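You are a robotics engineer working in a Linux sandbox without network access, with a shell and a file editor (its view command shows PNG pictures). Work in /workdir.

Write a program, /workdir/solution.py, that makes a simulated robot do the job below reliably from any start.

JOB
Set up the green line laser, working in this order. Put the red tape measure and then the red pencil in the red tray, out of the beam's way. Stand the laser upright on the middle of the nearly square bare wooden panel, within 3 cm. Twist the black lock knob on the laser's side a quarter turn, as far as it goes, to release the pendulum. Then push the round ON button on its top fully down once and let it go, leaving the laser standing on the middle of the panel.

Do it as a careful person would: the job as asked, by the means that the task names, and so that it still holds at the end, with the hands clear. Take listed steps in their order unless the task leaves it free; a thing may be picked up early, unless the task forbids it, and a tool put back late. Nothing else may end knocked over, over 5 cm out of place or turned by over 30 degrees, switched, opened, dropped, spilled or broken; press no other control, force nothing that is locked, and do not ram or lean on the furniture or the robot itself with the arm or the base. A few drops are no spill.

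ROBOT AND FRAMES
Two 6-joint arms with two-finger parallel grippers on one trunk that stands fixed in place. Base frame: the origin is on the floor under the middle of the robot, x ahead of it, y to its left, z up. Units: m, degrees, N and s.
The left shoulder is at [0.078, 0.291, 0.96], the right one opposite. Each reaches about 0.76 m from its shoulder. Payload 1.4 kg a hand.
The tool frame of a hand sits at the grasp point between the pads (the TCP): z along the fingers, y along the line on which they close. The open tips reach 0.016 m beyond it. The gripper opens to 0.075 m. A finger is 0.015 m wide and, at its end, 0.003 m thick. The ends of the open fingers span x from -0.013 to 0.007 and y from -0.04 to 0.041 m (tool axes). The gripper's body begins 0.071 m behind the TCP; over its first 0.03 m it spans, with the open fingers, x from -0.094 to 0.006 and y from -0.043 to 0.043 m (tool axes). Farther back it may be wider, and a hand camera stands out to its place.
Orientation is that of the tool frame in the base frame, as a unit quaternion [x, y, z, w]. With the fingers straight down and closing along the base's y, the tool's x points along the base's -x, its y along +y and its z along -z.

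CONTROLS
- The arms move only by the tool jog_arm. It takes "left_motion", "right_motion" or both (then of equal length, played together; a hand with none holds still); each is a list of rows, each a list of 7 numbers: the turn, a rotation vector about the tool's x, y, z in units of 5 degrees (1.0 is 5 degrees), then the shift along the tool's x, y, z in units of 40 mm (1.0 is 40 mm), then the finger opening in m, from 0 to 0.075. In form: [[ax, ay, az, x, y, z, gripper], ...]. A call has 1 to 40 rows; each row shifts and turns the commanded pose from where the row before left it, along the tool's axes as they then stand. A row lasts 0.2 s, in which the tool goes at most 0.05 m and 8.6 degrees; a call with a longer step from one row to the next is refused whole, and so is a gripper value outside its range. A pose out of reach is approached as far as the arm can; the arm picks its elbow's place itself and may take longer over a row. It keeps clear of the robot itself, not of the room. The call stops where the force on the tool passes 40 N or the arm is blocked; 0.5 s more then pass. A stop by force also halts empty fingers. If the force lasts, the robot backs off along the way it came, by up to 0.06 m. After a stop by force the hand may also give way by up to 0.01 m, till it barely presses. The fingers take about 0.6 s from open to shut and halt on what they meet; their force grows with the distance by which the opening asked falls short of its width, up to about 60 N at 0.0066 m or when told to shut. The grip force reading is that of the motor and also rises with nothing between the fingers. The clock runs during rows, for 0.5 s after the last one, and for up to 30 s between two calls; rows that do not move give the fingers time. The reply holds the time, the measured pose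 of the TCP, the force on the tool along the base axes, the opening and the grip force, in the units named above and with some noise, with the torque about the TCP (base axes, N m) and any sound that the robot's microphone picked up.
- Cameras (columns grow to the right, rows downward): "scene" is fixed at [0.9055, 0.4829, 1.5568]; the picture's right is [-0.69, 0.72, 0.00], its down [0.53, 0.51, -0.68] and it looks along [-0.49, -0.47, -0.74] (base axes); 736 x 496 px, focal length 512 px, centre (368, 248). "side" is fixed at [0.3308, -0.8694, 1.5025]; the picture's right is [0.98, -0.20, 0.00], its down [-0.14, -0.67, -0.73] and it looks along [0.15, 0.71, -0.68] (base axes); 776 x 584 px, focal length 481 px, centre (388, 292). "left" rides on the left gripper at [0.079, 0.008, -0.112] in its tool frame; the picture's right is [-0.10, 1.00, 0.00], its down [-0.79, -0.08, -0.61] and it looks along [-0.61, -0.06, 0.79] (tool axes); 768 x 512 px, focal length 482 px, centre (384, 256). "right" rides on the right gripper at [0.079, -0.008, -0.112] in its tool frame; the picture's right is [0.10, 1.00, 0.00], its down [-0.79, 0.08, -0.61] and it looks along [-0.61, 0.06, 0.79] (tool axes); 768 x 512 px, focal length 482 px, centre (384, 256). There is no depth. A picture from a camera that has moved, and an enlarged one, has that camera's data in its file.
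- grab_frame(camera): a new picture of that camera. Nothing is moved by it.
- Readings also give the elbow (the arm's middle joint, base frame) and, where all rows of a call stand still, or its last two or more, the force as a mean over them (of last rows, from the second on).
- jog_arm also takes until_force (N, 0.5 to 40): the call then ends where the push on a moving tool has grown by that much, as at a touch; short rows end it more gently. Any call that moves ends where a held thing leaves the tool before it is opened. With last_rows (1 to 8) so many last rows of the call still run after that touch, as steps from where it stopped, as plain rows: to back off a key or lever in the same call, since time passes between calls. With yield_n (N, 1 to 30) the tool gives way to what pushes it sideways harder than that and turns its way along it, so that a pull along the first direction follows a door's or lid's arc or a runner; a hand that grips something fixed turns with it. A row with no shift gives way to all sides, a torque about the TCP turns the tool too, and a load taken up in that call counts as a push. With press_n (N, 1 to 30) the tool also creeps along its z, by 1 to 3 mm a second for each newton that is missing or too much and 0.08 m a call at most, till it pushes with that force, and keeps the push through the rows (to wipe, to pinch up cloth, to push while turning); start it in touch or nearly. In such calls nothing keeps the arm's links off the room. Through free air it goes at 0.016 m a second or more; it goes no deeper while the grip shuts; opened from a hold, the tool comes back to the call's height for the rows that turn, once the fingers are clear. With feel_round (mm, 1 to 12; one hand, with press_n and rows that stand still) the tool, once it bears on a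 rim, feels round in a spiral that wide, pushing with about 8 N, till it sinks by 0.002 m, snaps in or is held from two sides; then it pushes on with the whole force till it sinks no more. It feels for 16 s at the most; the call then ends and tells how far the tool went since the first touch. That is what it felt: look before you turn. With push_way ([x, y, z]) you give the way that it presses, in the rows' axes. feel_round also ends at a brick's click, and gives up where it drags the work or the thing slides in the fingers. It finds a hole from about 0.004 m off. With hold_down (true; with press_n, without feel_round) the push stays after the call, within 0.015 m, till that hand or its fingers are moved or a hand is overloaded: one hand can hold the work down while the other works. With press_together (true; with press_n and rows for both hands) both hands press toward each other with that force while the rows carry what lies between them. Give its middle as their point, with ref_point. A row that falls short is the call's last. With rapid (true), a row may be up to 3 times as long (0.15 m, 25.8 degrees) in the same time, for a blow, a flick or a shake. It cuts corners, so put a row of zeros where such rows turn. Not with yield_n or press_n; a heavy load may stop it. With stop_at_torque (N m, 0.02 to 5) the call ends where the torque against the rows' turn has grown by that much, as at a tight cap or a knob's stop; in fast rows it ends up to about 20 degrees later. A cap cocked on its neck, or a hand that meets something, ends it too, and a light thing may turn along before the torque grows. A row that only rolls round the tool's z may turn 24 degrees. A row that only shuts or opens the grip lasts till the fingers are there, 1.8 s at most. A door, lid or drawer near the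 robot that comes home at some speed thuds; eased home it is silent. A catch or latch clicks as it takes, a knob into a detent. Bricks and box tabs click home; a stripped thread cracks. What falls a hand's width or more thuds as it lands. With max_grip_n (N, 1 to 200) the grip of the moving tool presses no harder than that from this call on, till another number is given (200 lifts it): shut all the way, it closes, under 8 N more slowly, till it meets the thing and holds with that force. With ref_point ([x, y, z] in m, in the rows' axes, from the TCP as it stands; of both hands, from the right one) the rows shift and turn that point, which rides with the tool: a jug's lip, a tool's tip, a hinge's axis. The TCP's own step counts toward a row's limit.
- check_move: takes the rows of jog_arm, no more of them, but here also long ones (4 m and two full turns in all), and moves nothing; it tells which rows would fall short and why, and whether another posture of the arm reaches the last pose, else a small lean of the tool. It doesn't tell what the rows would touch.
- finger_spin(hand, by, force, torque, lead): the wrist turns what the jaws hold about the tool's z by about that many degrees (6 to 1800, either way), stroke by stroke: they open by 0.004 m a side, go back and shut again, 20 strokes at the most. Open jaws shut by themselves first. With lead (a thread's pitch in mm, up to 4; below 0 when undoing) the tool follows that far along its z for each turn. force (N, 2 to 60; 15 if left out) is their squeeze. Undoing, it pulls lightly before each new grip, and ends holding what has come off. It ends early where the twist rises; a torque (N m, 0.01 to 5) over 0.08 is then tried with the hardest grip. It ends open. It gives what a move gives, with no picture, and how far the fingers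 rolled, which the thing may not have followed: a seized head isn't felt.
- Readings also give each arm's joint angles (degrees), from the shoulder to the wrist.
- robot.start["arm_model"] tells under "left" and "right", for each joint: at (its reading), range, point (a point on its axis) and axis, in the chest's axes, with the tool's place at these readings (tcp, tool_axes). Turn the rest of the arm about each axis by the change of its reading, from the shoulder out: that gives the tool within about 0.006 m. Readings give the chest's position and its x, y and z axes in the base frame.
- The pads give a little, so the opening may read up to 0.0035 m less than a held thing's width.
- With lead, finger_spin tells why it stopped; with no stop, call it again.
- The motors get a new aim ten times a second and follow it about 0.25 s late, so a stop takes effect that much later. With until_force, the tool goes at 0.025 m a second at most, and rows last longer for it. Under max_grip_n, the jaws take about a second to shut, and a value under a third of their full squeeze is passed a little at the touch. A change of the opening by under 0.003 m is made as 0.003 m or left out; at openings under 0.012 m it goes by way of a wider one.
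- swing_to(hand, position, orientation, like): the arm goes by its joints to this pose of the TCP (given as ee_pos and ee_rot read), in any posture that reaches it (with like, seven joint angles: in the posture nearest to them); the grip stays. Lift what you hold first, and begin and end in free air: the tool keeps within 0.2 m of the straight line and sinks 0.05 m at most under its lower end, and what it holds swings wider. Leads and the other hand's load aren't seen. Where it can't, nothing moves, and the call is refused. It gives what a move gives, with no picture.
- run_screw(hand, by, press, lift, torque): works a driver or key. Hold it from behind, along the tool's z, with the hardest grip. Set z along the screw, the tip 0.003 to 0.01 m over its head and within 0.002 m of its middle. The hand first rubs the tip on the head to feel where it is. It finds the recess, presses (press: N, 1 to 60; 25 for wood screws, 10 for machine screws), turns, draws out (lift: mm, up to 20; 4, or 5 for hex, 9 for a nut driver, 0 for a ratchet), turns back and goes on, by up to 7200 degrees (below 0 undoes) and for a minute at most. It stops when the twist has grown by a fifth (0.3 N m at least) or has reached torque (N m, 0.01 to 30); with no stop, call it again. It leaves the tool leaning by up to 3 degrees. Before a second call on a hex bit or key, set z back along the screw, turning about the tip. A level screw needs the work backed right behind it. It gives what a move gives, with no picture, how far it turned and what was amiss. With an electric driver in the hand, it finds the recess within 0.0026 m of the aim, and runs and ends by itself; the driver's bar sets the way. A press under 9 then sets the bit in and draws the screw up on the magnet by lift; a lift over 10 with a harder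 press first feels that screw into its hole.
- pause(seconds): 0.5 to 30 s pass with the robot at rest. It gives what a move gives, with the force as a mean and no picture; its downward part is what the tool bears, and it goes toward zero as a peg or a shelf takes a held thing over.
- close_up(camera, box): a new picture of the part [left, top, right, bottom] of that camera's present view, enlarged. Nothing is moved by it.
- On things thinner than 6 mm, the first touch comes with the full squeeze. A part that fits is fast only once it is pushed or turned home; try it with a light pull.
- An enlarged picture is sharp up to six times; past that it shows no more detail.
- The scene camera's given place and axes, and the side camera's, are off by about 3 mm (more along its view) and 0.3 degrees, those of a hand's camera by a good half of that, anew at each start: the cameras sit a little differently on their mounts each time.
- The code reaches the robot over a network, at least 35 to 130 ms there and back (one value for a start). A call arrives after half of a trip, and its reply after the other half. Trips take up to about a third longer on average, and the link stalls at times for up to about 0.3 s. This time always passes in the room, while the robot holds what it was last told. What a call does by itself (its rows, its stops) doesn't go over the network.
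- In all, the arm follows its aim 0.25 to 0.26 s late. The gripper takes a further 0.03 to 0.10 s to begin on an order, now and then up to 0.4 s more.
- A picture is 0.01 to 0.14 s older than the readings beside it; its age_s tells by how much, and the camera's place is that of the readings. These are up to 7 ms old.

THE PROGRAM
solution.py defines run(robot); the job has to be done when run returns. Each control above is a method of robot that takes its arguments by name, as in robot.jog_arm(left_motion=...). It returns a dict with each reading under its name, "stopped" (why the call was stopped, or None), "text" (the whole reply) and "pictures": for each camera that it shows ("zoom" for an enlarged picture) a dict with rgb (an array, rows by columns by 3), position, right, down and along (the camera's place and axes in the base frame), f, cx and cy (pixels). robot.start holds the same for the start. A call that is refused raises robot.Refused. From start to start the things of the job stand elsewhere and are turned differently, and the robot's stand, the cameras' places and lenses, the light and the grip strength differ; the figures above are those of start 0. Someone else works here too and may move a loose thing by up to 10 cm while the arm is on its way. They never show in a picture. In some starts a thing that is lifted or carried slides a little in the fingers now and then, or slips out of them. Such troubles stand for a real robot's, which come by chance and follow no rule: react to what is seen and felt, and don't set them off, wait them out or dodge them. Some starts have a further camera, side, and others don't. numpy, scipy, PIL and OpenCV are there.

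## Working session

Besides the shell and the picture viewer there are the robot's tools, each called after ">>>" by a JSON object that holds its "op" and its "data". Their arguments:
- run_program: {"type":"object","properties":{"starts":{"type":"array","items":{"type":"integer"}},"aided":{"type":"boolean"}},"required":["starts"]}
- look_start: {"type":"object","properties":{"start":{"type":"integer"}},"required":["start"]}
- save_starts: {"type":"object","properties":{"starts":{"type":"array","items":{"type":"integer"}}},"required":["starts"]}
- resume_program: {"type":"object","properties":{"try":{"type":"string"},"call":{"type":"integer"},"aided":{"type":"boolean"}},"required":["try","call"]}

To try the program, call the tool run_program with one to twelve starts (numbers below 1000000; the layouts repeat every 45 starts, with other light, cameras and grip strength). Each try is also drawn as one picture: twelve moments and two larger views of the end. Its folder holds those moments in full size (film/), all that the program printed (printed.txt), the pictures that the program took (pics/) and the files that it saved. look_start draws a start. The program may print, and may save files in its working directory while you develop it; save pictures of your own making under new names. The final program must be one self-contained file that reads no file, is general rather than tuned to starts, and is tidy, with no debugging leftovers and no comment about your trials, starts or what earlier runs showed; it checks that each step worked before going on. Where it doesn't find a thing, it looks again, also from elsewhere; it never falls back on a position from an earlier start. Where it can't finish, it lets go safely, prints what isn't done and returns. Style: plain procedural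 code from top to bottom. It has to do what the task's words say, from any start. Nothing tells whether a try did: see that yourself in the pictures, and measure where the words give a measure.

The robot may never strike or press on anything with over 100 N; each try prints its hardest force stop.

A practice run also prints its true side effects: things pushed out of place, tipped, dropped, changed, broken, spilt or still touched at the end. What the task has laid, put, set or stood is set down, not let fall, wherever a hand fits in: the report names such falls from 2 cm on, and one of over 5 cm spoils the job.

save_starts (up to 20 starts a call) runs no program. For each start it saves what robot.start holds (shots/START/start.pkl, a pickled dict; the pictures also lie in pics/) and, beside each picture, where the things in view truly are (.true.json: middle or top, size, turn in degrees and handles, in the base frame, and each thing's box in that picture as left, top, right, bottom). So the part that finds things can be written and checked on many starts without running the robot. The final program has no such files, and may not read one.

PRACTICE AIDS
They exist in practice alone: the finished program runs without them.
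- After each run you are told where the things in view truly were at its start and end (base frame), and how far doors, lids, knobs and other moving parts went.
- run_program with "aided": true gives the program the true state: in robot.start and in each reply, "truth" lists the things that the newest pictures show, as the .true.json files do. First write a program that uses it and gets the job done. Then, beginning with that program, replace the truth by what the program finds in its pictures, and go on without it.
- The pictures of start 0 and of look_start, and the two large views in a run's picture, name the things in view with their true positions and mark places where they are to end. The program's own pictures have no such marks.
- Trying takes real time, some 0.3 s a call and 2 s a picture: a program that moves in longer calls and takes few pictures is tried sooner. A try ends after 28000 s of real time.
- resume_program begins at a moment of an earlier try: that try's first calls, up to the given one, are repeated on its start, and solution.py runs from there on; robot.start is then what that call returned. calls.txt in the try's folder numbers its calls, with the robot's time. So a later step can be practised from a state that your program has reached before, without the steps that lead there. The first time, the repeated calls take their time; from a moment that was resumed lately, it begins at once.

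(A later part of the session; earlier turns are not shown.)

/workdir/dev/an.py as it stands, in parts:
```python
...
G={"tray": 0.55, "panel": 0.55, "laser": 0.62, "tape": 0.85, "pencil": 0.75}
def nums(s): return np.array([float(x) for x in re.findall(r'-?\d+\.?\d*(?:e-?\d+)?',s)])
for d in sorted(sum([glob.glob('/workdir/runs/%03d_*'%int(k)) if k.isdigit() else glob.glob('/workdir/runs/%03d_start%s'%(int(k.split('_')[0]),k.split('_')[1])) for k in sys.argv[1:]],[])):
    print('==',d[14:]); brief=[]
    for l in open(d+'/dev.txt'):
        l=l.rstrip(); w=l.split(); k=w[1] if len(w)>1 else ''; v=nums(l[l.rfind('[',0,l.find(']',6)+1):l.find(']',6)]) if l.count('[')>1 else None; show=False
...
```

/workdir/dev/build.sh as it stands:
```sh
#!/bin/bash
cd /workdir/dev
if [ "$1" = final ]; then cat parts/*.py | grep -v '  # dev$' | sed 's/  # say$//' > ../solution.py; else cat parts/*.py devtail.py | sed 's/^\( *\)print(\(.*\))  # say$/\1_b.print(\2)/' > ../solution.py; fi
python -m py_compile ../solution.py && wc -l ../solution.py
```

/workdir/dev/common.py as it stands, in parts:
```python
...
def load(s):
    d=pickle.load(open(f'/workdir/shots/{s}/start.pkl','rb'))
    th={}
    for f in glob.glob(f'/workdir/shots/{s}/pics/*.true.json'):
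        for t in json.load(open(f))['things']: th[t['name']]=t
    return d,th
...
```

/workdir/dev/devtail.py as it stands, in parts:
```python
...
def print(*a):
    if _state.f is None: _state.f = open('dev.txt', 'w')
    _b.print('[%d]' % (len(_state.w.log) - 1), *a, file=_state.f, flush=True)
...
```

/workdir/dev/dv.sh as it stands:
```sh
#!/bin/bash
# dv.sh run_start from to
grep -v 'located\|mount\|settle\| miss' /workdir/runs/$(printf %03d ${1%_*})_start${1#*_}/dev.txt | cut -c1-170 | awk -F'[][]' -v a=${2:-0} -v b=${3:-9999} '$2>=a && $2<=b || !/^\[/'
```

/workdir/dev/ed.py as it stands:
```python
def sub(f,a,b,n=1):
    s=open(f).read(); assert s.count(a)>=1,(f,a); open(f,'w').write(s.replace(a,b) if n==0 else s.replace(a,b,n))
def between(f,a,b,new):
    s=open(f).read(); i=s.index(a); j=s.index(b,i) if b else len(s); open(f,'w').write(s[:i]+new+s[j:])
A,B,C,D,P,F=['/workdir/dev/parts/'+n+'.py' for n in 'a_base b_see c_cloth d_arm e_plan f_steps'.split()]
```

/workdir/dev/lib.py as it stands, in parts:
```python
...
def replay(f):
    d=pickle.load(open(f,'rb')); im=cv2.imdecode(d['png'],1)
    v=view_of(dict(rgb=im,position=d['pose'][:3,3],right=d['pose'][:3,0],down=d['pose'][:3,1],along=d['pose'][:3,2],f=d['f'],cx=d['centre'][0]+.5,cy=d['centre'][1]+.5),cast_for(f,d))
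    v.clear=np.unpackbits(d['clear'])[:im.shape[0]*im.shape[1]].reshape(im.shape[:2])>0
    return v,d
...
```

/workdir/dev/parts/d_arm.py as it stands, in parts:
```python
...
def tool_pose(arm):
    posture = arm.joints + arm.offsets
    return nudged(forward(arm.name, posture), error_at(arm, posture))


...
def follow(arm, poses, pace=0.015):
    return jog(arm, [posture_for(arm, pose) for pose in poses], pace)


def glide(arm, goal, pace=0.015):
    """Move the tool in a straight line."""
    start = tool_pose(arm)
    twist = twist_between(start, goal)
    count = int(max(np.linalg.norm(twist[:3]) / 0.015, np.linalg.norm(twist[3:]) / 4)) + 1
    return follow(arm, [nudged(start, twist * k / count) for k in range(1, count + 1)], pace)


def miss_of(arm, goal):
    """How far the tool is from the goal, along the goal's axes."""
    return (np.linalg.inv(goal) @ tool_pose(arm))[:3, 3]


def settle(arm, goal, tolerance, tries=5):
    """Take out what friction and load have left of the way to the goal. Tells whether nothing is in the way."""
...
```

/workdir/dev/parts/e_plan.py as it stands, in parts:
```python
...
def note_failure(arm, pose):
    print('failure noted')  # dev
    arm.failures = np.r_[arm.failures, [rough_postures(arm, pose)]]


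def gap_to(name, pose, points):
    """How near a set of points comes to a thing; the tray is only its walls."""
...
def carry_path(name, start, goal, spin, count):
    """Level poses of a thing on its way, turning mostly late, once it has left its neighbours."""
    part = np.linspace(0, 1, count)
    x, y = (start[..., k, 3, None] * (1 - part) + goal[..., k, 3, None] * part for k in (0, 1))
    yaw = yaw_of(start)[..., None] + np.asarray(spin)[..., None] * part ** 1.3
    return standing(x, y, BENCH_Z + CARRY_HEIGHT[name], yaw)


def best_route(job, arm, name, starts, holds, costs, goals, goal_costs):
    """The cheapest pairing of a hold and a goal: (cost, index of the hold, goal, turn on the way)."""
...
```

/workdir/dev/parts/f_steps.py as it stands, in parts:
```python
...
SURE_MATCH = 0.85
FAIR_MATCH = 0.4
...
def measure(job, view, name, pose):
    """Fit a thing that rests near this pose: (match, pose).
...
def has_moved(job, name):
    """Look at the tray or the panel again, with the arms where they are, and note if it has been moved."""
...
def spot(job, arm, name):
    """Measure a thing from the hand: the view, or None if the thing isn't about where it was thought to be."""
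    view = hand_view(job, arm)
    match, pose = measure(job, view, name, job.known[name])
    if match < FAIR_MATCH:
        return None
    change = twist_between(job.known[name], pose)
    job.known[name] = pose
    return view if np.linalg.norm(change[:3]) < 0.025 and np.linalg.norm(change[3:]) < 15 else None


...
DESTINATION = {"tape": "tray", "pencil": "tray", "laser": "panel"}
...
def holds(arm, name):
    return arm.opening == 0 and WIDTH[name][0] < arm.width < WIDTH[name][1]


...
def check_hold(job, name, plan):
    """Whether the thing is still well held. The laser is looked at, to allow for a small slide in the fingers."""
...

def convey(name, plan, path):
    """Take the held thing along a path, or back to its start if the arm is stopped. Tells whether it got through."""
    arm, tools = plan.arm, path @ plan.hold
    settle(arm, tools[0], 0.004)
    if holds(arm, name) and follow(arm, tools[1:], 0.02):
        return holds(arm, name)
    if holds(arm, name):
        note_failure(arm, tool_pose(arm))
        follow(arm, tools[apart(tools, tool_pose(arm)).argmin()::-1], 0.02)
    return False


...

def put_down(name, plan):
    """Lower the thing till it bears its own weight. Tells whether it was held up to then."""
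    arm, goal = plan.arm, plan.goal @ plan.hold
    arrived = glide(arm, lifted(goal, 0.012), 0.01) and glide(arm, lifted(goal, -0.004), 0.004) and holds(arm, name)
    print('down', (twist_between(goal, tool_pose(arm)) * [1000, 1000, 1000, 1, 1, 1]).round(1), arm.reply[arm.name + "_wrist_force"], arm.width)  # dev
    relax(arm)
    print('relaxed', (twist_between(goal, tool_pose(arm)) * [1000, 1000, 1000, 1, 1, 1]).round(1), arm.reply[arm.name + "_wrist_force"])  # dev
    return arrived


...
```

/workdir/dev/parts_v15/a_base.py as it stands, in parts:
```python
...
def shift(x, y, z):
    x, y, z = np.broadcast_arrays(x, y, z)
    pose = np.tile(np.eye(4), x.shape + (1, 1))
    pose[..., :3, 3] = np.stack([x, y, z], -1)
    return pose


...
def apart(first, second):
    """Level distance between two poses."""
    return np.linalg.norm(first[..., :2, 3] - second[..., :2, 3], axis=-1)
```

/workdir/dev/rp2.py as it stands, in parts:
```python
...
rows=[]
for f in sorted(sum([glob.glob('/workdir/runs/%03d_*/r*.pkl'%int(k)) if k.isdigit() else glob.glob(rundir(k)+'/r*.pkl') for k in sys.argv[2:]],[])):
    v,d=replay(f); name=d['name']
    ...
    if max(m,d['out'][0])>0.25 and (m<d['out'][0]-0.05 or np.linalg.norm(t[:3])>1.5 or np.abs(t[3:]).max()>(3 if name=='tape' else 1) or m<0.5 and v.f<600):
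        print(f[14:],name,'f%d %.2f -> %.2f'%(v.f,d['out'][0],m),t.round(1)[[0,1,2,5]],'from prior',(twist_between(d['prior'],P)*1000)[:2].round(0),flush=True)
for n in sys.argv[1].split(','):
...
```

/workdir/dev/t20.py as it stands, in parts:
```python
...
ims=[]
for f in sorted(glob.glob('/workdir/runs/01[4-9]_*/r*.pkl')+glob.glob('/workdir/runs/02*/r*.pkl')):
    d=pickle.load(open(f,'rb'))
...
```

```bash
cd /workdir/dev && ./dv.sh 24_157 50 75; ./dv.sh 24_99 60 85; python - <<'E'
import pickle
for r,a,b in (('024_start157',54,60),('024_start99',65,71),('026_start179',111,124)):
    L=pickle.load(open('/workdir/runs/%s/log.pkl'%r,'rb'))
    for i in range(a,b):
        n,kw,rr=L[i]
        h='left' if 'left_motion' in kw else 'right'
        print(r,i,n,len(kw.get(h+'_motion',[])),rr.get('time_s'),rr.get(h+'_ee_pos'),rr.get(h+'_grip_width'),rr.get(h+'_wrist_force'),rr.get(h+'_moment'),rr.get('stopped'),rr.get('heard'))
E
```

```text
[52] confirm tape f482 1.0 [-0.   0.4  0.   0.3] [ 0.5671 -0.1788] 0.723 52.0
[54] width tape 0.0672 [-0.2  1.7 -0.8]
[55]   STOP stopped in row 8 (right hand): the held thing left the tool; the commanded pose is now the measured one False [-0.6, -0.2, -0.3] [ 19.  52.  73.  36. -26. -52
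[59] confirm tape f482 0.81 [ -6.1  -2.  -49.5  11. ] [ 0.5621 -0.1795] 0.723 63.1
[60] confirm tape f3421 1.0 [ -0.4   0.5   0.  -11.1] [ 0.5617 -0.179 ] 0.7258 52.1
[61] confirm tray f2548 0.39 [-0.7 -1.3  0.  -0. ] [ 0.5635 -0.4439] 0.7205 81.6
[64] confirm tray f2535 1.0 [-0.  -2.7 -2.3 -0. ] [ 0.5644 -0.4427] 0.7279 81.6
[65] confirm tape f3421 1.0 [-0.  -0.   0.  -0.5] [ 0.5617 -0.179 ] 0.7258 51.6
[65] plan tape right 0.5 0.4 30 [ 0.526 -0.477  0.724]
[68] confirm tape f482 1.0 [-0.1 -0.6  0.   1.7] [ 0.5616 -0.1796] 0.7245 53.2
[71] confirm tape f482 1.0 [ 0.1  0.3  0.  -0.4] [ 0.5618 -0.1793] 0.723 52.8
[74] confirm tape f482 1.0 [-0.1  0.2  0.  -0. ] [ 0.5617 -0.1791] 0.7229 52.8
[65] width tape 0.0673 [-2.2  1.4 -1.6]
[66]   STOP stopped in row 6 (right hand): the held thing left the tool; the commanded pose is now the measured one False [0.3, 0.4, 1.3] [  9.  31. 114.  14. -11. -27.]
[70] confirm tape f482 1.0 [ -5.   -1.3 -40.5   7.5] [ 0.4464 -0.2404] 0.7203 77.6
[71] confirm tape f2114 1.0 [ 0.  -0.   0.  -5.7] [ 0.4465 -0.2404] 0.7274 72.0
[72] confirm tray f1906 0.68 [-0.  -0.1  0.   0. ] [ 0.4703 -0.5243] 0.717 97.6
[73] confirm tape f2114 1.0 [-0.   0.   0.  -0.2] [ 0.4465 -0.2404] 0.7275 71.8
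[73] plan tape right 0.5 0.3 11 [ 0.443 -0.568  0.724]
[76] confirm tape f482 1.0 [-1.1  0.2  0.  -0.1] [ 0.4454 -0.2402] 0.7207 71.7
[79] confirm tape f482 1.0 [ 0.1 -1.   0.  -0.1] [ 0.4455 -0.2412] 0.7204 71.6
[82] confirm tape f482 1.0 [0.2 0.6 0.  0.4] [ 0.4457 -0.2406] 0.7207 72.0
[84] width tape 0.0673 [-2.9  1.4 -0.8]
024_start157 54 jog_arm 4 60.7 [0.5643, -0.1749, 0.7441] 0.0672 [-4.5, -1.5, 2.0] [0.0, 0.03, 0.0] None None
024_start157 55 jog_arm 12 63.7 [0.5646, -0.1751, 0.7928] 0.0 [-0.6, -0.2, -0.3] [-0.02, 0.03, 0.0] stopped in row 8 (right hand): the held thing left the tool; the commanded pose is now the measured one None
024_start157 56 jog_arm 4 65.5 [0.5646, -0.1751, 0.7929] 0.0744 [0.3, 0.8, -0.2] [0.03, 0.0, 0.0] None None
024_start157 57 jog_arm 8 67.7 [0.5638, -0.1742, 0.8493] 0.0744 [1.6, -0.1, -2.4] [0.06, -0.05, 0.03] None None
024_start157 58 jog_arm 1 68.5 [0.5639, -0.1744, 0.8492] 0.0744 [0.0, 0.0, -2.1] [-0.02, -0.01, 0.0] None None
024_start157 59 grab_frame 0 None None None None None None None
024_start99 65 jog_arm 4 69.1 [0.4477, -0.249, 0.7413] 0.0673 [-3.0, 0.0, 1.1] [-0.04, -0.04, -0.02] None None
024_start99 66 jog_arm 12 71.3 [0.4476, -0.2483, 0.7795] 0.0 [0.3, 0.4, 1.3] [-0.01, 0.03, 0.02] stopped in row 6 (right hand): the held thing left the tool; the commanded pose is now the measured one None
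024_start99 67 jog_arm 4 73.1 [0.4476, -0.2482, 0.7795] 0.075 [0.5, 0.5, -0.5] [0.0, 0.03, 0.02] None None
024_start99 68 jog_arm 8 75.3 [0.4482, -0.247, 0.8408] 0.075 [5.4, -0.1, -2.2] [0.03, -0.05, 0.08] None None
024_start99 69 jog_arm 1 76.0 [0.4482, -0.2471, 0.8407] 0.075 [1.3, -0.1, -2.0] [0.02, -0.02, 0.02] None None
024_start99 70 grab_frame 0 None None None None None None None
026_start179 111 grab_frame 0 None None None None None None None
026_start179 112 jog_arm 2 135.6 [0.4855, 0.2983, 0.8261] 0.0698 [-1.1, -0.9, -7.9] [0.02, -0.08, 0.08] None None
026_start179 113 jog_arm 6 137.3 [0.4946, 0.2344, 0.825] 0.0698 [-7.6, 1.2, -4.7] [0.01, -0.06, 0.06] None None
026_start179 114 jog_arm 1 138.1 [0.4946, 0.2343, 0.8251] 0.0698 [-5.0, 0.8, -4.6] [0.02, -0.1, 0.06] None None
026_start179 115 grab_frame 0 None None None None None None None
026_start179 116 jog_arm 2 139.6 [0.5, 0.2351, 0.8352] 0.0698 [-6.6, 1.0, -3.4] [0.02, -0.1, 0.03] None None
026_start179 117 jog_arm 18 144.0 [0.5486, 0.0745, 0.8514] 0.0702 [-11.0, 11.2, 0.0] [0.35, -0.18, 0.21] None None
026_start179 118 close_up 0 None None None None None None None
026_start179 119 jog_arm 3 145.5 [0.5478, 0.0713, 0.851] 0.0702 [7.2, 5.1, 9.7] [0.47, 0.03, 0.0] None None
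026_start179 120 jog_arm 25 151.1 [0.4832, 0.2454, 0.8325] 0.0698 [6.1, -3.7, 0.7] [-0.11, 0.12, 0.04] None None
026_start179 121 close_up 0 None None None None None None None
026_start179 122 jog_arm 1 151.9 [0.4832, 0.2455, 0.8324] 0.0698 [4.6, -3.5, 0.7] [-0.13, 0.15, 0.04] None None
026_start179 123 grab_frame 0 None None None None None None None
```

```bash
cd /workdir/dev && cp -r parts parts_v16 && python - <<'E'
from ed import *
between(F,'def convey(','def put_down(','''def convey(job, name, plan, path):
    """Take the held thing along a path. Tells whether it got through; if not, it is where it can be set down.

    The laser halts often for a look at the panel's edge, which it would catch if it had slid down.
    """
    arm, halts, safe = plan.arm, [len(path) - 1], np.arange(len(path)) == 0
    if name == "laser":
        gaps = gap_to("panel", job.known["panel"], path[:, None, :3, 3] * (1, 1, 0))
        halts = sorted({*halts, *(np.argmax(gaps < gap) - 1 for gap in (0.065, 0.04, 0.015))} - {-1, 0})
        safe |= np.abs(gaps) > 0.06
    for start, end in zip([0] + halts, halts):
        tools = path @ plan.hold
        settle(arm, tools[start], 0.004)
        free = holds(arm, name) and follow(arm, tools[start + 1:end + 1], 0.02)
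        if free and check_hold(job, name, plan):
            continue
        if holds(arm, name):
            if not free:
                note_failure(arm, tool_pose(arm))
            here = apart(tools, tool_pose(arm)).argmin()
            follow(arm, tools[np.flatnonzero(safe[:here + 1])[-1]:here + 1][::-1], 0.02)
        return False
    return True


def carry(job, name, plan):
    """Lift the held thing and carry it to above its goal. Tells whether it is there and still well held."""
    arm = plan.arm
    path = carry_path(name, job.known[name] @ plan.aim @ np.linalg.inv(plan.hold), plan.goal, plan.spin, 25)
    if not glide(arm, path[0] @ plan.hold, 0.008) or not check_hold(job, name, plan):
        return False
    for _ in range(3):
        if not convey(job, name, plan, path):
            return False
        if not has_moved(job, DESTINATION[name]):
            break
        _, _, plan.goal, plan.spin = best_route(job, arm, name, path[-1:], plan.hold[None], np.zeros(1),
                                                *plan.goals_for(job, name))
        path = carry_path(name, path[-1], plan.goal, plan.spin, 25)
    print('carried', arm.width, (miss_of(arm, path[-1] @ plan.hold) * 1000).round(1))  # dev
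    settle(arm, path[-1] @ plan.hold, 0.003)
    return holds(arm, name)


''')
E
grep -n "def measure" -A 26 parts/f_steps.py; cat lib.py
```

```text
62:def measure(job, view, name, pose):
63-    """Fit a thing that rests near this pose: (match, pose).
64-
65-    Its height is left free, as the camera's distance is uncertain; it is then moved along the ray onto its support.
66-    """
67-    match, fit = refine(view, name, job.known, resting(job.known, name, pose),
68-                        (0.02, 0.02, HEIGHT_SPREAD[name], 0, 0, 10))
69-    height = fit[2, 3]  # dev
70-    if name == "laser":
71-        for guess in leaning(job.known, pose):
72-            rival, tilted = refine(view, name, job.known, guess, (0.02, 0.02, 0.003, 6, 6, 10))
73-            if rival > match + 0.1 * (tilt_of(fit) < 5) and tilt_of(tilted) > 5:
74-                match, fit = rival, tilted
75-                print('LEANING', tilt_of(fit).round(1), fit[2, 3].round(4))  # dev
76-    else:
77-        middle, z = THINGS[name].body[:, 2].mean(), support_z(job.known, name, *fit[:2, 3])
78-        x, y, _ = on_level(view, project(view, lifted(fit, middle)[:3, 3]), z + middle)
79-        fit = standing(x, y, z, yaw_of(fit))
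80-    print('confirm', name, 'f%.0f' % view.f, round(match, 2), (twist_between(pose, fit) * [1000, 1000, 1000, 1, 1, 1]).round(1)[[0, 1, 2, 5]], fit[:2, 3].round(4), round(height, 4), yaw_of(fit).round(1))  # dev
81-    return match, fit
82-
83-
84-def align_side_camera(job):
85-    """Shift the side camera so that it sees the things where the scene camera does."""
86-    views = [snapshot(job, camera) for camera in job.cameras]
87-    gaps = []
88-    for name, pose in job.known.items():
import glob,sys,time
from common import load,save,montage,label,np,runlog,runpics,rgb,rundir,pickle
for _f in sorted(glob.glob('/workdir/dev/parts/*.py')): exec(compile(open(_f).read(),_f,'exec'))
N={'tray':'coffee pod tray','panel':'bare wood panel','laser':'line laser','tape':'tape measure','pencil':"carpenter's pencil"}
def true_known(th): return {n:standing(*th[N[n]]['centre'][:2],0.72,th[N[n]]['yaw']) for n in N}
import functools,os
@functools.lru_cache(None)
def runinfo(dr):
    L=pickle.load(open(dr+'/log.pkl','rb'))
    return L,{c:cast_of(dict(rgb=cv2.imread(dr+'/pics/000_%s.png'%c)[...,::-1])) for c in L[0][2]['pictures']}
def cast_for(f,d):
    L,casts=runinfo(os.path.dirname(f))
    for c in ('scene','side'):
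        if c in casts and np.linalg.norm(d['pose'][:3,3]-L[0][2]['pictures'][c]['position'])<0.04: return casts[c]
    i=int(os.path.basename(f)[1:4])
    while L[i][0]!='grab_frame' or L[i][1]['camera'] not in HANDS: i-=1
    return casts[L[i][1]['camera']]
def replay(f):
    d=pickle.load(open(f,'rb')); im=cv2.imdecode(d['png'],1)
    v=view_of(dict(rgb=im,position=d['pose'][:3,3],right=d['pose'][:3,0],down=d['pose'][:3,1],along=d['pose'][:3,2],f=d['f'],cx=d['centre'][0]+.5,cy=d['centre'][1]+.5),cast_for(f,d))
    v.clear=np.unpackbits(d['clear'])[:im.shape[0]*im.shape[1]].reshape(im.shape[:2])>0
    return v,d
def crop(v,pt,r,n=400,draw=()):
    c=project(v,np.asarray(pt)); r=r*v.f/np.linalg.norm(pt-v.pose[:3,3]); k=2*r/n
    im=cv2.warpAffine((v.rgb**0.6*255).astype(np.uint8),np.array([[k,0,c[0]-r],[0,k,c[1]-r]]),(n,n),flags=cv2.INTER_CUBIC|cv2.WARP_INVERSE_MAP)
    for P,pts,col in draw: cv2.polylines(im,[((hull_of(v,P,pts)-(c-r))/k).round().astype(np.int32)],True,col,1)
    return im
```

```bash
cd /workdir/dev && export OMP_NUM_THREADS=1 && python - <<'E'
from ed import *
sub(F,'''    match, pose = measure(job, view, name, job.known[name])
    if match < FAIR_MATCH:
''','''    match, pose = measure(job, view, name, job.known[name])
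    if name == "pencil" and match < SURE_MATCH:
        # Its long sides fit anywhere along their line.
        rivals = [measure(job, view, name, guess) for guess in pose @ shift(np.linspace(-0.09, 0.09, 10), 0, 0)]
        match, pose = max([(match, pose)] + [fit for fit in rivals if fit[0] > match + 0.1], key=first_of)
    if match < FAIR_MATCH:
''')
E
cat > t22.py <<'E'
from lib import *
import builtins
pr=builtins.print
def print(*a,**k): pass
for f in sorted(sum([glob.glob('/workdir/runs/%03d_*/r*.pkl'%int(k)) for k in sys.argv[1:]],[])):
    d=pickle.load(open(f,'rb'))
    if d['name']!='pencil' or d['f']>500 or d['out'][0]>0.85 or d['pose'][2,3]>1.2: continue
    v,d=replay(f); job=SimpleNamespace(known=d['known']); t=time.time()
    m,P=measure(job,v,'pencil',d['prior'])
    r=[measure(job,v,'pencil',g) for g in P@shift(np.linspace(-.09,.09,10),0,0)]
    m2,P2=max([(m,P)]+[x for x in r if x[0]>m+.1],key=first_of)
    pr(f[14:],'%.2f -> %.2f'%(m,m2),((np.linalg.inv(P)@P2)[:2,3]*1000).round(),np.round([x[0] for x in r],2),'%.1fs'%(time.time()-t),flush=True)
E
python t22.py 16 22 24 25 26
```

```text
confirm pencil f482 0.0 [0. 0. 0. 0.] [ 0.4855 -0.1626] 0.72 -0.2
confirm pencil f482 0.0 [0. 0. 0. 0.] [ 0.3955 -0.1624] 0.72 -0.2
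confirm pencil f482 0.0 [0. 0. 0. 0.] [ 0.4155 -0.1624] 0.72 -0.2
confirm pencil f482 0.0 [-0.  0.  0.  0.] [ 0.4355 -0.1625] 0.72 -0.2
confirm pencil f482 0.0 [0. 0. 0. 0.] [ 0.4555 -0.1625] 0.72 -0.2
confirm pencil f482 0.0 [0. 0. 0. 0.] [ 0.4755 -0.1626] 0.72 -0.2
confirm pencil f482 0.0 [0. 0. 0. 0.] [ 0.4955 -0.1626] 0.72 -0.2
confirm pencil f482 0.0 [0. 0. 0. 0.] [ 0.5155 -0.1627] 0.72 -0.2
confirm pencil f482 0.0 [0. 0. 0. 0.] [ 0.5355 -0.1627] 0.72 -0.2
confirm pencil f482 0.0 [0. 0. 0. 0.] [ 0.5555 -0.1628] 0.72 -0.2
confirm pencil f482 0.0 [0. 0. 0. 0.] [ 0.5755 -0.1629] 0.72 -0.2
022_start150/r070_16.pkl 0.00 -> 0.00 [0. 0.] [0. 0. 0. 0. 0. 0. 0. 0. 0. 0.] 0.3s
confirm pencil f482 0.0 [ 0. -0.  0.  0.] [ 0.4358 -0.2184] 0.72 76.6
confirm pencil f482 0.0 [0. 0. 0. 0.] [ 0.4149 -0.3059] 0.72 76.6
confirm pencil f482 0.0 [0. 0. 0. 0.] [ 0.4195 -0.2865] 0.72 76.6
confirm pencil f482 0.0 [0. 0. 0. 0.] [ 0.4242 -0.267 ] 0.72 76.6
confirm pencil f482 0.0 [0. 0. 0. 0.] [ 0.4288 -0.2476] 0.72 76.6
confirm pencil f482 0.0 [0. 0. 0. 0.] [ 0.4335 -0.2281] 0.72 76.6
confirm pencil f482 0.0 [ 0. -0.  0.  0.] [ 0.4381 -0.2087] 0.72 76.6
confirm pencil f482 0.0 [0. 0. 0. 0.] [ 0.4427 -0.1892] 0.72 76.6
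confirm pencil f482 0.0 [ 0. -0.  0.  0.] [ 0.4474 -0.1698] 0.72 76.6
confirm pencil f482 0.0 [0. 0. 0. 0.] [ 0.452  -0.1503] 0.72 76.6
confirm pencil f482 0.0 [ 0. -0.  0.  0.] [ 0.4567 -0.1308] 0.72 76.6
025_start163/r074_16.pkl 0.00 -> 0.00 [-0. -0.] [0. 0. 0. 0. 0. 0. 0. 0. 0. 0.] 0.2s
confirm pencil f482 0.62 [16.3 -4.   0.   0.3] [ 0.46   -0.1399] 0.72 100.0
confirm pencil f482 1.0 [-0.6  3.4  0.  -0. ] [ 0.4751 -0.2251] 0.72 100.0
confirm pencil f482 1.0 [  2.9 -16.3   0.   -0. ] [ 0.4751 -0.2251] 0.72 100.0
confirm pencil f482 1.0 [  6.3 -36.    0.   -0. ] [ 0.4751 -0.2251] 0.72 100.0
confirm pencil f482 1.0 [  9.8 -55.7   0.   -0. ] [ 0.4751 -0.2251] 0.72 100.0
confirm pencil f482 0.64 [ 0.  -0.1  0.   0. ] [ 0.4618 -0.1498] 0.72 100.0
confirm pencil f482 0.62 [ 1.7 -9.8  0.   0. ] [ 0.46   -0.1398] 0.72 100.0
confirm pencil f482 0.62 [  5.2 -29.4   0.    0. ] [ 0.46   -0.1397] 0.72 100.0
confirm pencil f482 0.62 [  8.7 -49.1   0.    0. ] [ 0.46   -0.1397] 0.72 100.0
confirm pencil f482 0.45 [ 10.6 -60.1   0.    0.1] [ 0.4584 -0.131 ] 0.72 100.1
confirm pencil f482 0.0 [ 0. -0.  0.  0.] [ 0.4443 -0.0512] 0.72 100.0
026_start141/r069_16.pkl 0.62 -> 1.00 [-87.   0.] [1.   1.   1.   1.   0.64 0.62 0.62 0.62 0.45 0.  ] 0.5s
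confirm pencil f482 0.69 [ 2.3 -9.3  0.   0.1] [ 0.4623 -0.1491] 0.72 100.1
confirm pencil f482 1.0 [-2.3 12.6  0.  -0. ] [ 0.4758 -0.2251] 0.72 100.0
confirm pencil f482 1.0 [ 1.2 -7.1  0.  -0. ] [ 0.4758 -0.2252] 0.72 100.0
confirm pencil f482 1.0 [  4.7 -26.8   0.   -0. ] [ 0.4758 -0.2251] 0.72 100.1
confirm pencil f482 1.0 [  8.3 -46.4   0.   -0. ] [ 0.4758 -0.2251] 0.72 100.1
confirm pencil f482 1.0 [ 11.8 -66.1   0.   -0. ] [ 0.4758 -0.2251] 0.72 100.1
confirm pencil f482 0.69 [ 1.8 -9.8  0.   0. ] [ 0.4623 -0.1491] 0.72 100.1
confirm pencil f482 0.69 [  4.9 -27.5   0.   -0. ] [ 0.4619 -0.1471] 0.72 100.1
confirm pencil f482 0.21 [  4.8 -27.    0.    0. ] [ 0.4583 -0.1269] 0.72 100.1
confirm pencil f482 0.03 [  3.3 -20.7   0.    0.3] [ 0.4534 -0.101 ] 0.72 100.4
confirm pencil f482 0.0 [ 0. -0.  0.  0.] [ 0.4465 -0.0605] 0.72 100.1
026_start141/r072_17.pkl 0.69 -> 1.00 [-77.   0.] [1.   1.   1.   1.   1.   0.69 0.69 0.21 0.03 0.  ] 0.5s
```

```bash
cd /workdir/dev && python - <<'E'
from ed import *
sub(F,'pose @ shift(np.linspace(-0.09, 0.09, 10), 0, 0)','pose @ shift((-0.09, -0.05, 0.05, 0.09), 0, 0)')
import glob,re,numpy as np
R={}
for d in sorted(glob.glob('/workdir/runs/01[5-9]_*')+glob.glob('/workdir/runs/02*')):
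    try: L=open(d+'/dev.txt').readlines()
    except: continue
    for l in L:
        w=l.split()
        if len(w)>2 and w[1]=='plan': n=w[2]
        if len(w)>2 and w[1]=='down':
            v=[float(x) for x in re.findall(r'-?\d+\.?\d*',l[l.index('down'):])]
            R.setdefault(n,[]).append((v[2],v[8],d[14:]))
for n,a in R.items():
    a.sort(); print(n,[x[0] for x in a]); print([x for x in a[-6:]])
E
```

```text
tape [-1.4, -1.1, -0.8, -0.4, -0.2, 0.1, 0.1, 0.2, 0.3, 0.4, 0.5, 0.5, 0.5, 0.7, 0.8, 0.9, 0.9, 1.2, 1.3, 1.4, 1.5, 1.5, 1.5, 1.5, 1.7, 2.0, 2.0, 2.2, 2.4, 2.9, 2.9, 3.6, 3.9, 3.9, 4.2, 5.2, 5.4, 6.1, 6.2, 6.8, 7.1, 7.1, 8.2, 9.6]
[(6.2, 4.5, '015_start99'), (6.8, 5.6, '024_start153'), (7.1, 4.4, '025_start165'), (7.1, 6.1, '024_start157'), (8.2, 4.0, '025_start170'), (9.6, 5.0, '026_start175')]
pencil [-1.7, -1.5, -0.8, -0.6, -0.1, 0.0, 0.3, 0.4, 0.5, 0.7, 0.8, 0.9, 0.9, 0.9, 0.9, 0.9, 0.9, 1.0, 1.1, 1.1, 1.1, 1.1, 1.1, 1.2, 1.3, 1.4, 1.5, 1.6, 1.7, 1.8, 1.9, 2.0, 2.1, 2.2, 2.2, 2.4, 2.4, 2.7, 3.0, 3.0, 3.4, 7.6, 9.9]
[(2.7, 3.5, '026_start177'), (3.0, 4.0, '024_start158'), (3.0, 5.1, '015_start145'), (3.4, 5.8, '026_start175'), (7.6, 10.6, '016_start117'), (9.9, 7.5, '026_start141')]
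laser [-2.8, -0.5, -0.3, 0.5, 0.6, 0.9, 1.1, 1.2, 1.3, 1.4, 1.5, 1.8, 1.8, 1.9, 2.1, 2.1, 2.2, 2.3, 2.3, 2.4, 2.5, 2.6, 2.9, 2.9, 3.1, 3.4, 3.4, 3.5, 3.6, 3.7, 3.9, 4.0, 4.0, 4.1, 4.2, 4.3, 4.3, 4.5, 4.6, 4.8, 5.3, 5.4, 5.6, 5.9, 6.0, 6.9, 7.6, 7.9]
[(5.6, -2.8, '025_start170'), (5.9, -1.2, '025_start170'), (6.0, 2.7, '024_start153'), (6.9, 3.5, '026_start175'), (7.6, 1.5, '024_start99'), (7.9, 2.1, '025_start167')]
```

```bash
cd /workdir/dev && ./dv.sh 26_175 56 112; echo; ./dv.sh 25_163 40 112; echo; ./dv.sh 16_117 60 100
```

```text
[56] confirm tray f1139 1.0 [-0. -0.  0. -0.] [ 0.4572 -0.5003] 0.7275 6.3
[57] confirm tape f3019 1.0 [-0.2 -0.7  0.  -2. ] [ 0.4627 -0.2607] 0.7296 -61.2
[57] plan tape right 0.8 0.3 -8 [ 0.514 -0.472  0.724]
[60] confirm tape f482 1.0 [-0.3  0.4  0.   0.9] [ 0.4623 -0.2602] 0.7246 -60.3
[63] confirm tape f482 1.0 [0.3 0.3 0.  0. ] [ 0.4627 -0.2599] 0.7235 -60.3
[66] confirm tape f482 1.0 [0.  0.  0.  0.4] [ 0.4627 -0.2599] 0.7232 -59.9
[68] width tape 0.0673 [-1.2 -0.4 -0.2]
[72] confirm tray f1139 0.81 [ 0.1 -0.   0.  -0.1] [ 0.4572 -0.5004] 0.7277 6.2
[74] carried 0.0673 [ 0.1 -1.   0.2]
[76] down [ 6.5 -1.1  9.6 -0.5 -1.2 -0.3] [-1.9, 0.1, 5.0] 0.0673
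[77] relaxed [ 6.2 -1.4 10.1 -0.5 -1.2 -0.4] [-3.9, 2.0, 1.9]
[81] confirm tape f482 1.0 [  0.2   0.3 -10.1   0.6] [ 0.5213 -0.4732] 0.7296 -68.5
[82] confirm tray f1139 0.8 [ 0.2  0.   0.  -0.1] [ 0.4573 -0.5003] 0.7273 6.2
[83] confirm pencil f3019 0.99 [ 0.4 -0.1  0.   0. ] [ 0.5466 -0.097 ] 0.72 86.0
[83] plan pencil right 0.9 0.5 -95 [ 0.462 -0.544  0.724]
[86] confirm pencil f482 1.0 [-0.   3.1  0.  -0. ] [ 0.5466 -0.094 ] 0.72 85.9
[89] confirm pencil f482 0.99 [-0.1 -2.2  0.  -0. ] [ 0.5464 -0.0962] 0.72 85.9
[92] confirm pencil f482 1.0 [-0.3  0.1  0.   0.1] [ 0.5462 -0.0961] 0.72 86.0
[99] width pencil 0.0107 [-2.1  0.4 -1.2]
[103] confirm tray f1139 0.92 [ 0.  -0.1  0.   0.1] [ 0.4574 -0.5004] 0.7271 6.3
[103] carried 0.0107 [1.6 2.4 1.5]
[105] down [-0.1 -0.7  3.4 -0.1 -0.3 -0.1] [-2.0, 2.7, 5.8] 0.0107
[106] relaxed [ 0.4 -0.5  4.1 -0.2 -0.4 -0. ] [1.7, -0.7, 3.3]
[111] ridge 1.0

[42] confirm tray f1092 1.0 [ 0. -0.  0.  0.] [ 0.5004 -0.4991] 0.7224 -9.5
[43] confirm tape f2820 1.0 [-0.  -0.   0.   0.8] [ 0.5526 -0.3122] 0.7262 41.4
[43] plan tape right 1.0 0.5 -36 [ 0.445 -0.467  0.724]
[46] confirm tape f482 1.0 [-0.3 -0.2  0.  -1. ] [ 0.5523 -0.3124] 0.7225 40.4
[49] confirm tape f482 1.0 [-0.   0.5  0.   0.1] [ 0.5522 -0.3119] 0.7216 40.5
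[52] confirm tape f482 1.0 [-0.1 -0.3  0.   0.1] [ 0.5521 -0.3122] 0.7215 40.7
[55] width tape 0.0673 [ 0.2 -0.9 -1. ]
[59] confirm tray f1092 0.86 [-0.1  0.   0.  -0. ] [ 0.5003 -0.4991] 0.7224 -9.5
[59] carried 0.0673 [-0.7 -2.3 -1.8]
[61] down [-0.3  1.3  0.5 -0.   0.2 -0.2] [-1.4, -0.6, 2.6] 0.0673
[62] relaxed [-0.5  1.8  0.4 -0.   0.4 -0.3] [-3.5, 1.9, 1.3]
[66] confirm tape f482 1.0 [-0.3  0.1 -0.4 -0.6] [ 0.4438 -0.4656] 0.7252 4.6
[67] confirm tray f1092 0.87 [-0.   0.1  0.   0. ] [ 0.5003 -0.499 ] 0.7229 -9.5
[68] confirm pencil f2820 0.99 [ 0. -0.  0.  0.] [ 0.436  -0.2181] 0.72 76.8
[68] plan pencil right 0.8 0.4 -71 [ 0.497 -0.521  0.724]
[71] confirm pencil f482 1.0 [-0.2 -0.3  0.  -0.2] [ 0.4358 -0.2184] 0.72 76.6
[74] confirm pencil f482 0.0 [ 0. -0.  0.  0.] [ 0.4358 -0.2184] 0.72 76.6
[76] failure noted
[77] confirm tray f1092 1.0 [ 0.  -0.1  0.  -0. ] [ 0.5004 -0.4991] 0.7222 -9.5
[78] confirm pencil f2820 0.0 [-0.  0.  0.  0.] [ 0.4358 -0.2184] 0.72 76.6
[81] confirm pencil f2820 0.99 [ 1.2  1.3  0.3 -0.2] [ 0.4944 -0.259 ] 0.72 73.9
[81] plan pencil right 0.9 0.5 -68 [ 0.497 -0.521  0.724]
[84] confirm pencil f482 1.0 [-0.4  0.1  0.   0.1] [ 0.494  -0.2589] 0.72 74.0
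[87] confirm pencil f482 1.0 [ 0.1 -0.   0.  -0. ] [ 0.4941 -0.259 ] 0.72 73.9
[90] confirm pencil f482 1.0 [0.1 0.6 0.  0. ] [ 0.4942 -0.2583] 0.72 74.0
[97] width pencil 0.0108 [-0.9  0.7 -0.1]
[101] confirm tray f1092 0.82 [-0.1  0.2  0.   0.1] [ 0.5002 -0.4989] 0.7231 -9.5
[102] carried 0.0108 [-0.4  0.7 -1.4]
[104] down [ 0.9  0.5  0.9 -0.  -0.2 -0.1] [4.2, -2.5, 4.1] 0.0106
[105] relaxed [ 0.4 -1.2  1.5 -0.1 -0.3 -0.2] [8.1, -4.0, 1.1]
[110] ridge 0.9682163
[112] confirm panel f1830 1.0 [ 0. -0.  0. -0.] [ 0.4992 -0.0296] 0.7223 90.9

[62] down [-0.2 -1.9  4.2 -0.2 -0.1 -0.3] [-0.4, 2.8, 4.9] 0.0673
[63] relaxed [-1.1 -1.9  4.6 -0.2 -0.1 -0.5] [0.7, -0.5, 1.5]
[67] confirm tape f482 1.0 [-1.5 -1.8 -4.6  0.4] [ 0.0798 -0.6198] 0.7327 26.2
[68] confirm tray f1329 0.77 [ 0.1 -0.   0.   0. ] [ 0.0308 -0.6213] 0.729 146.3
[69] confirm pencil f2385 0.21 [ 3.6 -3.2  0.   0.7] [ 0.2545 -0.4225] 0.72 -47.6
[72] confirm pencil f2368 1.0 [-1.7 -2.2  0.4  0.6] [ 0.2511 -0.4192] 0.72 -48.6
[72] plan pencil right 2.5 1.2 15 [ 0.006 -0.658  0.724]
[75] confirm pencil f482 1.0 [-0.6  0.5  0.   0.2] [ 0.2505 -0.4187] 0.72 -48.4
[78] confirm pencil f482 1.0 [-0.4 -0.8  0.   0. ] [ 0.25   -0.4194] 0.72 -48.4
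[81] confirm pencil f482 1.0 [-0.4 -0.2  0.  -0.1] [ 0.2496 -0.4196] 0.72 -48.5
[84] width pencil 0.0108 [-0.6 -0.4 -1.7]
[87] confirm tray f1329 0.8 [-0. -0.  0. -0.] [ 0.0308 -0.6213] 0.7288 146.3
[89] carried 0.0108 [0.5 0.5 3.4]
[92] down [-0.9 -1.2  7.6 -0.2  0.1 -0.2] [-0.2, 2.0, 10.6] 0.0108
[93] relaxed [-0.4 -1.2  8.5 -0.1  0.2 -0.3] [0.4, 7.0, 3.7]
[98] ridge 1.0
[100] confirm panel f2385 0.82 [6.2 3.8 0.  0.2] [ 0.3015 -0.2881] 0.7155 45.3
```

```bash
cd /workdir/dev && ./build.sh
```

```text
1549 ../solution.py
```

>>> {"op": "run_program", "data": {"starts": [179,141,153,166]}}

```text
start 179: the program ran to its end; ended at 231 s after 176 calls; force stops 0; side effects: none; picture: runs/027_start179/film.png
truly, at the start (base frame, m): tape measure middle [0.48, -0.23, 0.737], turned 162.0 degrees; coffee pod tray middle [0.495, -0.422, 0.745], turned 177.0 degrees; carpenter's pencil middle [0.488, -0.14, 0.724], turned 162.0 degrees; line laser middle [0.485, 0.296, 0.77], turned -70.0 degrees; bare wood panel middle [0.528, 0.048, 0.729], turned 69.0 degrees; laser pendulum lock middle [0.434, 0.277, 0.778], turned to 0.0 degrees (shut 0.0, open 90.0); line laser power button middle [0.499, 0.301, 0.822], slid to -0.0 (shut 0.0, open 0.004); cordless orbital sander switch middle [0.69, 0.16, 0.786], turned to -0.0 degrees (shut 0.0, open 50.0)
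truly, at the end (base frame, m): tape measure middle [0.555, -0.442, 0.741], turned 163.0 degrees; coffee pod tray middle [0.495, -0.422, 0.745], turned 177.0 degrees; carpenter's pencil middle [0.482, -0.389, 0.728], turned -168.0 degrees; line laser middle [0.528, 0.053, 0.788], turned -121.0 degrees; bare wood panel middle [0.528, 0.048, 0.729], turned 69.0 degrees; laser pendulum lock middle [0.481, 0.081, 0.796], turned to 90.0 degrees (shut 0.0, open 90.0); line laser power button middle [0.541, 0.046, 0.84], slid to -0.0 (shut 0.0, open 0.004)
truly, parts that move: laser pendulum lock turns from 0 (shut) to 90 (open) degrees: 0 at the start, 0 to 90 on the way, 90 at the end; line laser power button slides from 0 (shut) to 4 (open) mm: -0 at the start, -0 to 4 on the way, -0 at the end; cordless orbital sander switch turns from 0 (shut) to 50 (open) degrees: -0 at the start, -0 to -0 on the way, -0 at the end; cordless orbital sander dust fan turns from 0 (shut) to 360 (open) degrees: 0 at the start, 0 to 0 on the way, 0 at the end; drywall screw slides from 0 (shut) to 21 (open) mm: 0 at the start, 0 to 21 on the way, 0 at the end; battery pack test button slides from 0 (shut) to 4 (open) mm: -0 at the start, -0 to -0 on the way, -0 at the end; battery pack release latch turns from 0 (shut) to 14 (open) degrees: -0 at the start, -0 to -0 on the way, -0 at the end; cordless drill driver trigger slides from 0 (shut) to 8 (open) mm: -0 at the start, -0 to -0 on the way, -0 at the end

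start 141: the program ran to its end; ended at 274 s after 198 calls; force stops 0; side effects: none; picture: runs/027_start141/film.png
truly, at the start (base frame, m): tape measure middle [0.658, -0.255, 0.737], turned 8.0 degrees; coffee pod tray middle [0.535, -0.474, 0.745], turned -85.0 degrees; carpenter's pencil middle [0.45, -0.133, 0.724], turned 100.0 degrees; line laser middle [0.549, 0.278, 0.77], turned -176.0 degrees; bare wood panel middle [0.578, -0.01, 0.729], turned -1.0 degrees; laser pendulum lock middle [0.545, 0.332, 0.778], turned to 0.0 degrees (shut 0.0, open 90.0); line laser power button middle [0.55, 0.263, 0.822], slid to -0.0 (shut 0.0, open 0.004)
truly, at the end (base frame, m): tape measure middle [0.503, -0.439, 0.741], turned 6.0 degrees; coffee pod tray middle [0.534, -0.474, 0.745], turned -85.0 degrees; carpenter's pencil middle [0.541, -0.487, 0.728], turned 50.0 degrees; line laser middle [0.579, -0.01, 0.788], turned -122.0 degrees; bare wood panel middle [0.578, -0.01, 0.729], turned -1.0 degrees; laser pendulum lock middle [0.533, 0.019, 0.796], turned to 90.0 degrees (shut 0.0, open 90.0); line laser power button middle [0.591, -0.018, 0.84], slid to -0.0 (shut 0.0, open 0.004)
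truly, parts that move: laser pendulum lock turns from 0 (shut) to 90 (open) degrees: 0 at the start, 0 to 90 on the way, 90 at the end; line laser power button slides from 0 (shut) to 4 (open) mm: -0 at the start, -0 to 4 on the way, -0 at the end; cordless orbital sander switch turns from 0 (shut) to 50 (open) degrees: -0 at the start, -0 to -0 on the way, -0 at the end; cordless orbital sander dust fan turns from 0 (shut) to 360 (open) degrees: 0 at the start, 0 to 0 on the way, 0 at the end; battery pack test button slides from 0 (shut) to 4 (open) mm: -0 at the start, -0 to -0 on the way, -0 at the end; battery pack release latch turns from 0 (shut) to 14 (open) degrees: -0 at the start, -0 to -0 on the way, -0 at the end; drywall screw slides from 0 (shut) to 21 (open) mm: 0 at the start, 0 to 21 on the way, 0 at the end; cordless drill driver trigger slides from 0 (shut) to 8 (open) mm: -0 at the start, -0 to -0 on the way, -0 at the end

start 153: the program ran to its end; ended at 366 s after 275 calls; force stops 0; side effects: none; picture: runs/027_start153/film.png
truly, at the start (base frame, m): tape measure middle [0.534, -0.189, 0.737], turned -4.0 degrees; coffee pod tray middle [0.459, -0.399, 0.745], turned 14.0 degrees; carpenter's pencil middle [0.405, -0.149, 0.724], turned 34.0 degrees; line laser middle [0.393, 0.342, 0.77], turned 167.0 degrees; bare wood panel middle [0.441, 0.047, 0.729], turned 102.0 degrees; laser pendulum lock middle [0.405, 0.395, 0.778], turned to 0.0 degrees (shut 0.0, open 90.0); line laser power button middle [0.39, 0.327, 0.822], slid to -0.0 (shut 0.0, open 0.004); cordless orbital sander switch middle [0.64, 0.21, 0.786], turned to -0.0 degrees (shut 0.0, open 50.0); battery pack test button middle [0.634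, -0.36, 0.738], slid to -0.0 (shut 0.0, open 0.004); battery pack middle [0.656, -0.33, 0.75], turned -90.0 degrees; battery pack release latch middle [0.652, -0.279, 0.75], turned to -0.0 degrees (shut 0.0, open 14.0); cordless orbital sander dust fan middle [0.69, 0.21, 0.742], turned to 0.0 degrees (shut 0.0, open 360.0); cordless orbital sander middle [0.721, 0.21, 0.779], turned -90.0 degrees
truly, at the end (base frame, m): tape measure middle [0.526, -0.41, 0.741], turned -1.0 degrees; coffee pod tray middle [0.459, -0.399, 0.745], turned 14.0 degrees; carpenter's pencil middle [0.441, -0.403, 0.728], turned 59.0 degrees; line laser middle [0.444, 0.047, 0.788], turned -53.0 degrees; bare wood panel middle [0.441, 0.047, 0.729], turned 102.0 degrees; laser pendulum lock middle [0.401, 0.014, 0.796], turned to 90.0 degrees (shut 0.0, open 90.0); line laser power button middle [0.456, 0.056, 0.84], slid to -0.0 (shut 0.0, open 0.004)
truly, parts that move: laser pendulum lock turns from 0 (shut) to 90 (open) degrees: 0 at the start, 0 to 90 on the way, 90 at the end; line laser power button slides from 0 (shut) to 4 (open) mm: -0 at the start, -0 to 4 on the way, -0 at the end; cordless orbital sander switch turns from 0 (shut) to 50 (open) degrees: -0 at the start, -0 to -0 on the way, -0 at the end; battery pack test button slides from 0 (shut) to 4 (open) mm: -0 at the start, -0 to -0 on the way, -0 at the end; battery pack release latch turns from 0 (shut) to 14 (open) degrees: -0 at the start, -0 to -0 on the way, -0 at the end; cordless orbital sander dust fan turns from 0 (shut) to 360 (open) degrees: 0 at the start, 0 to 0 on the way, 0 at the end; drywall screw slides from 0 (shut) to 21 (open) mm: 0 at the start, 0 to 21 on the way, 21 at the end; cordless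 drill driver trigger slides from 0 (shut) to 8 (open) mm: -0 at the start, -0 to -0 on the way, -0 at the end

start 166: the program ran to its end; ended at 385 s after 273 calls; force stops 0; side effects: none; picture: runs/027_start166/film.png
truly, at the start (base frame, m): tape measure middle [0.556, -0.231, 0.737], turned 108.0 degrees; coffee pod tray middle [0.52, -0.4, 0.745], turned 180.0 degrees; carpenter's pencil middle [0.483, -0.143, 0.724], turned 176.0 degrees; line laser middle [0.598, 0.302, 0.77], turned 158.0 degrees; bare wood panel middle [0.524, 0.026, 0.729], turned 106.0 degrees; laser pendulum lock middle [0.619, 0.352, 0.778], turned to 0.0 degrees (shut 0.0, open 90.0); line laser power button middle [0.592, 0.288, 0.822], slid to -0.0 (shut 0.0, open 0.004); cordless orbital sander switch middle [0.69, 0.16, 0.786], turned to -0.0 degrees (shut 0.0, open 50.0)
truly, at the end (base frame, m): tape measure middle [0.581, -0.424, 0.741], turned 86.0 degrees; coffee pod tray middle [0.52, -0.4, 0.745], turned 180.0 degrees; carpenter's pencil middle [0.509, -0.365, 0.728], turned -166.0 degrees; line laser middle [0.528, 0.024, 0.788], turned -62.0 degrees; bare wood panel middle [0.524, 0.026, 0.729], turned 106.0 degrees; laser pendulum lock middle [0.48, -0.002, 0.796], turned to 90.0 degrees (shut 0.0, open 90.0); line laser power button middle [0.541, 0.031, 0.84], slid to -0.0 (shut 0.0, open 0.004)
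truly, parts that move: laser pendulum lock turns from 0 (shut) to 90 (open) degrees: 0 at the start, 0 to 90 on the way, 90 at the end; line laser power button slides from 0 (shut) to 4 (open) mm: -0 at the start, -0 to 4 on the way, -0 at the end; cordless orbital sander switch turns from 0 (shut) to 50 (open) degrees: -0 at the start, -0 to -0 on the way, -0 at the end; cordless orbital sander dust fan turns from 0 (shut) to 360 (open) degrees: 0 at the start, 0 to 0 on the way, 0 at the end; drywall screw slides from 0 (shut) to 21 (open) mm: 0 at the start, 0 to 21 on the way, 0 at the end; battery pack test button slides from 0 (shut) to 4 (open) mm: -0 at the start, -0 to -0 on the way, -0 at the end; battery pack release latch turns from 0 (shut) to 14 (open) degrees: -0 at the start, -0 to -0 on the way, -0 at the end; cordless drill driver trigger slides from 0 (shut) to 8 (open) mm: -0 at the start, -0 to -0 on the way, -0 at the end
```

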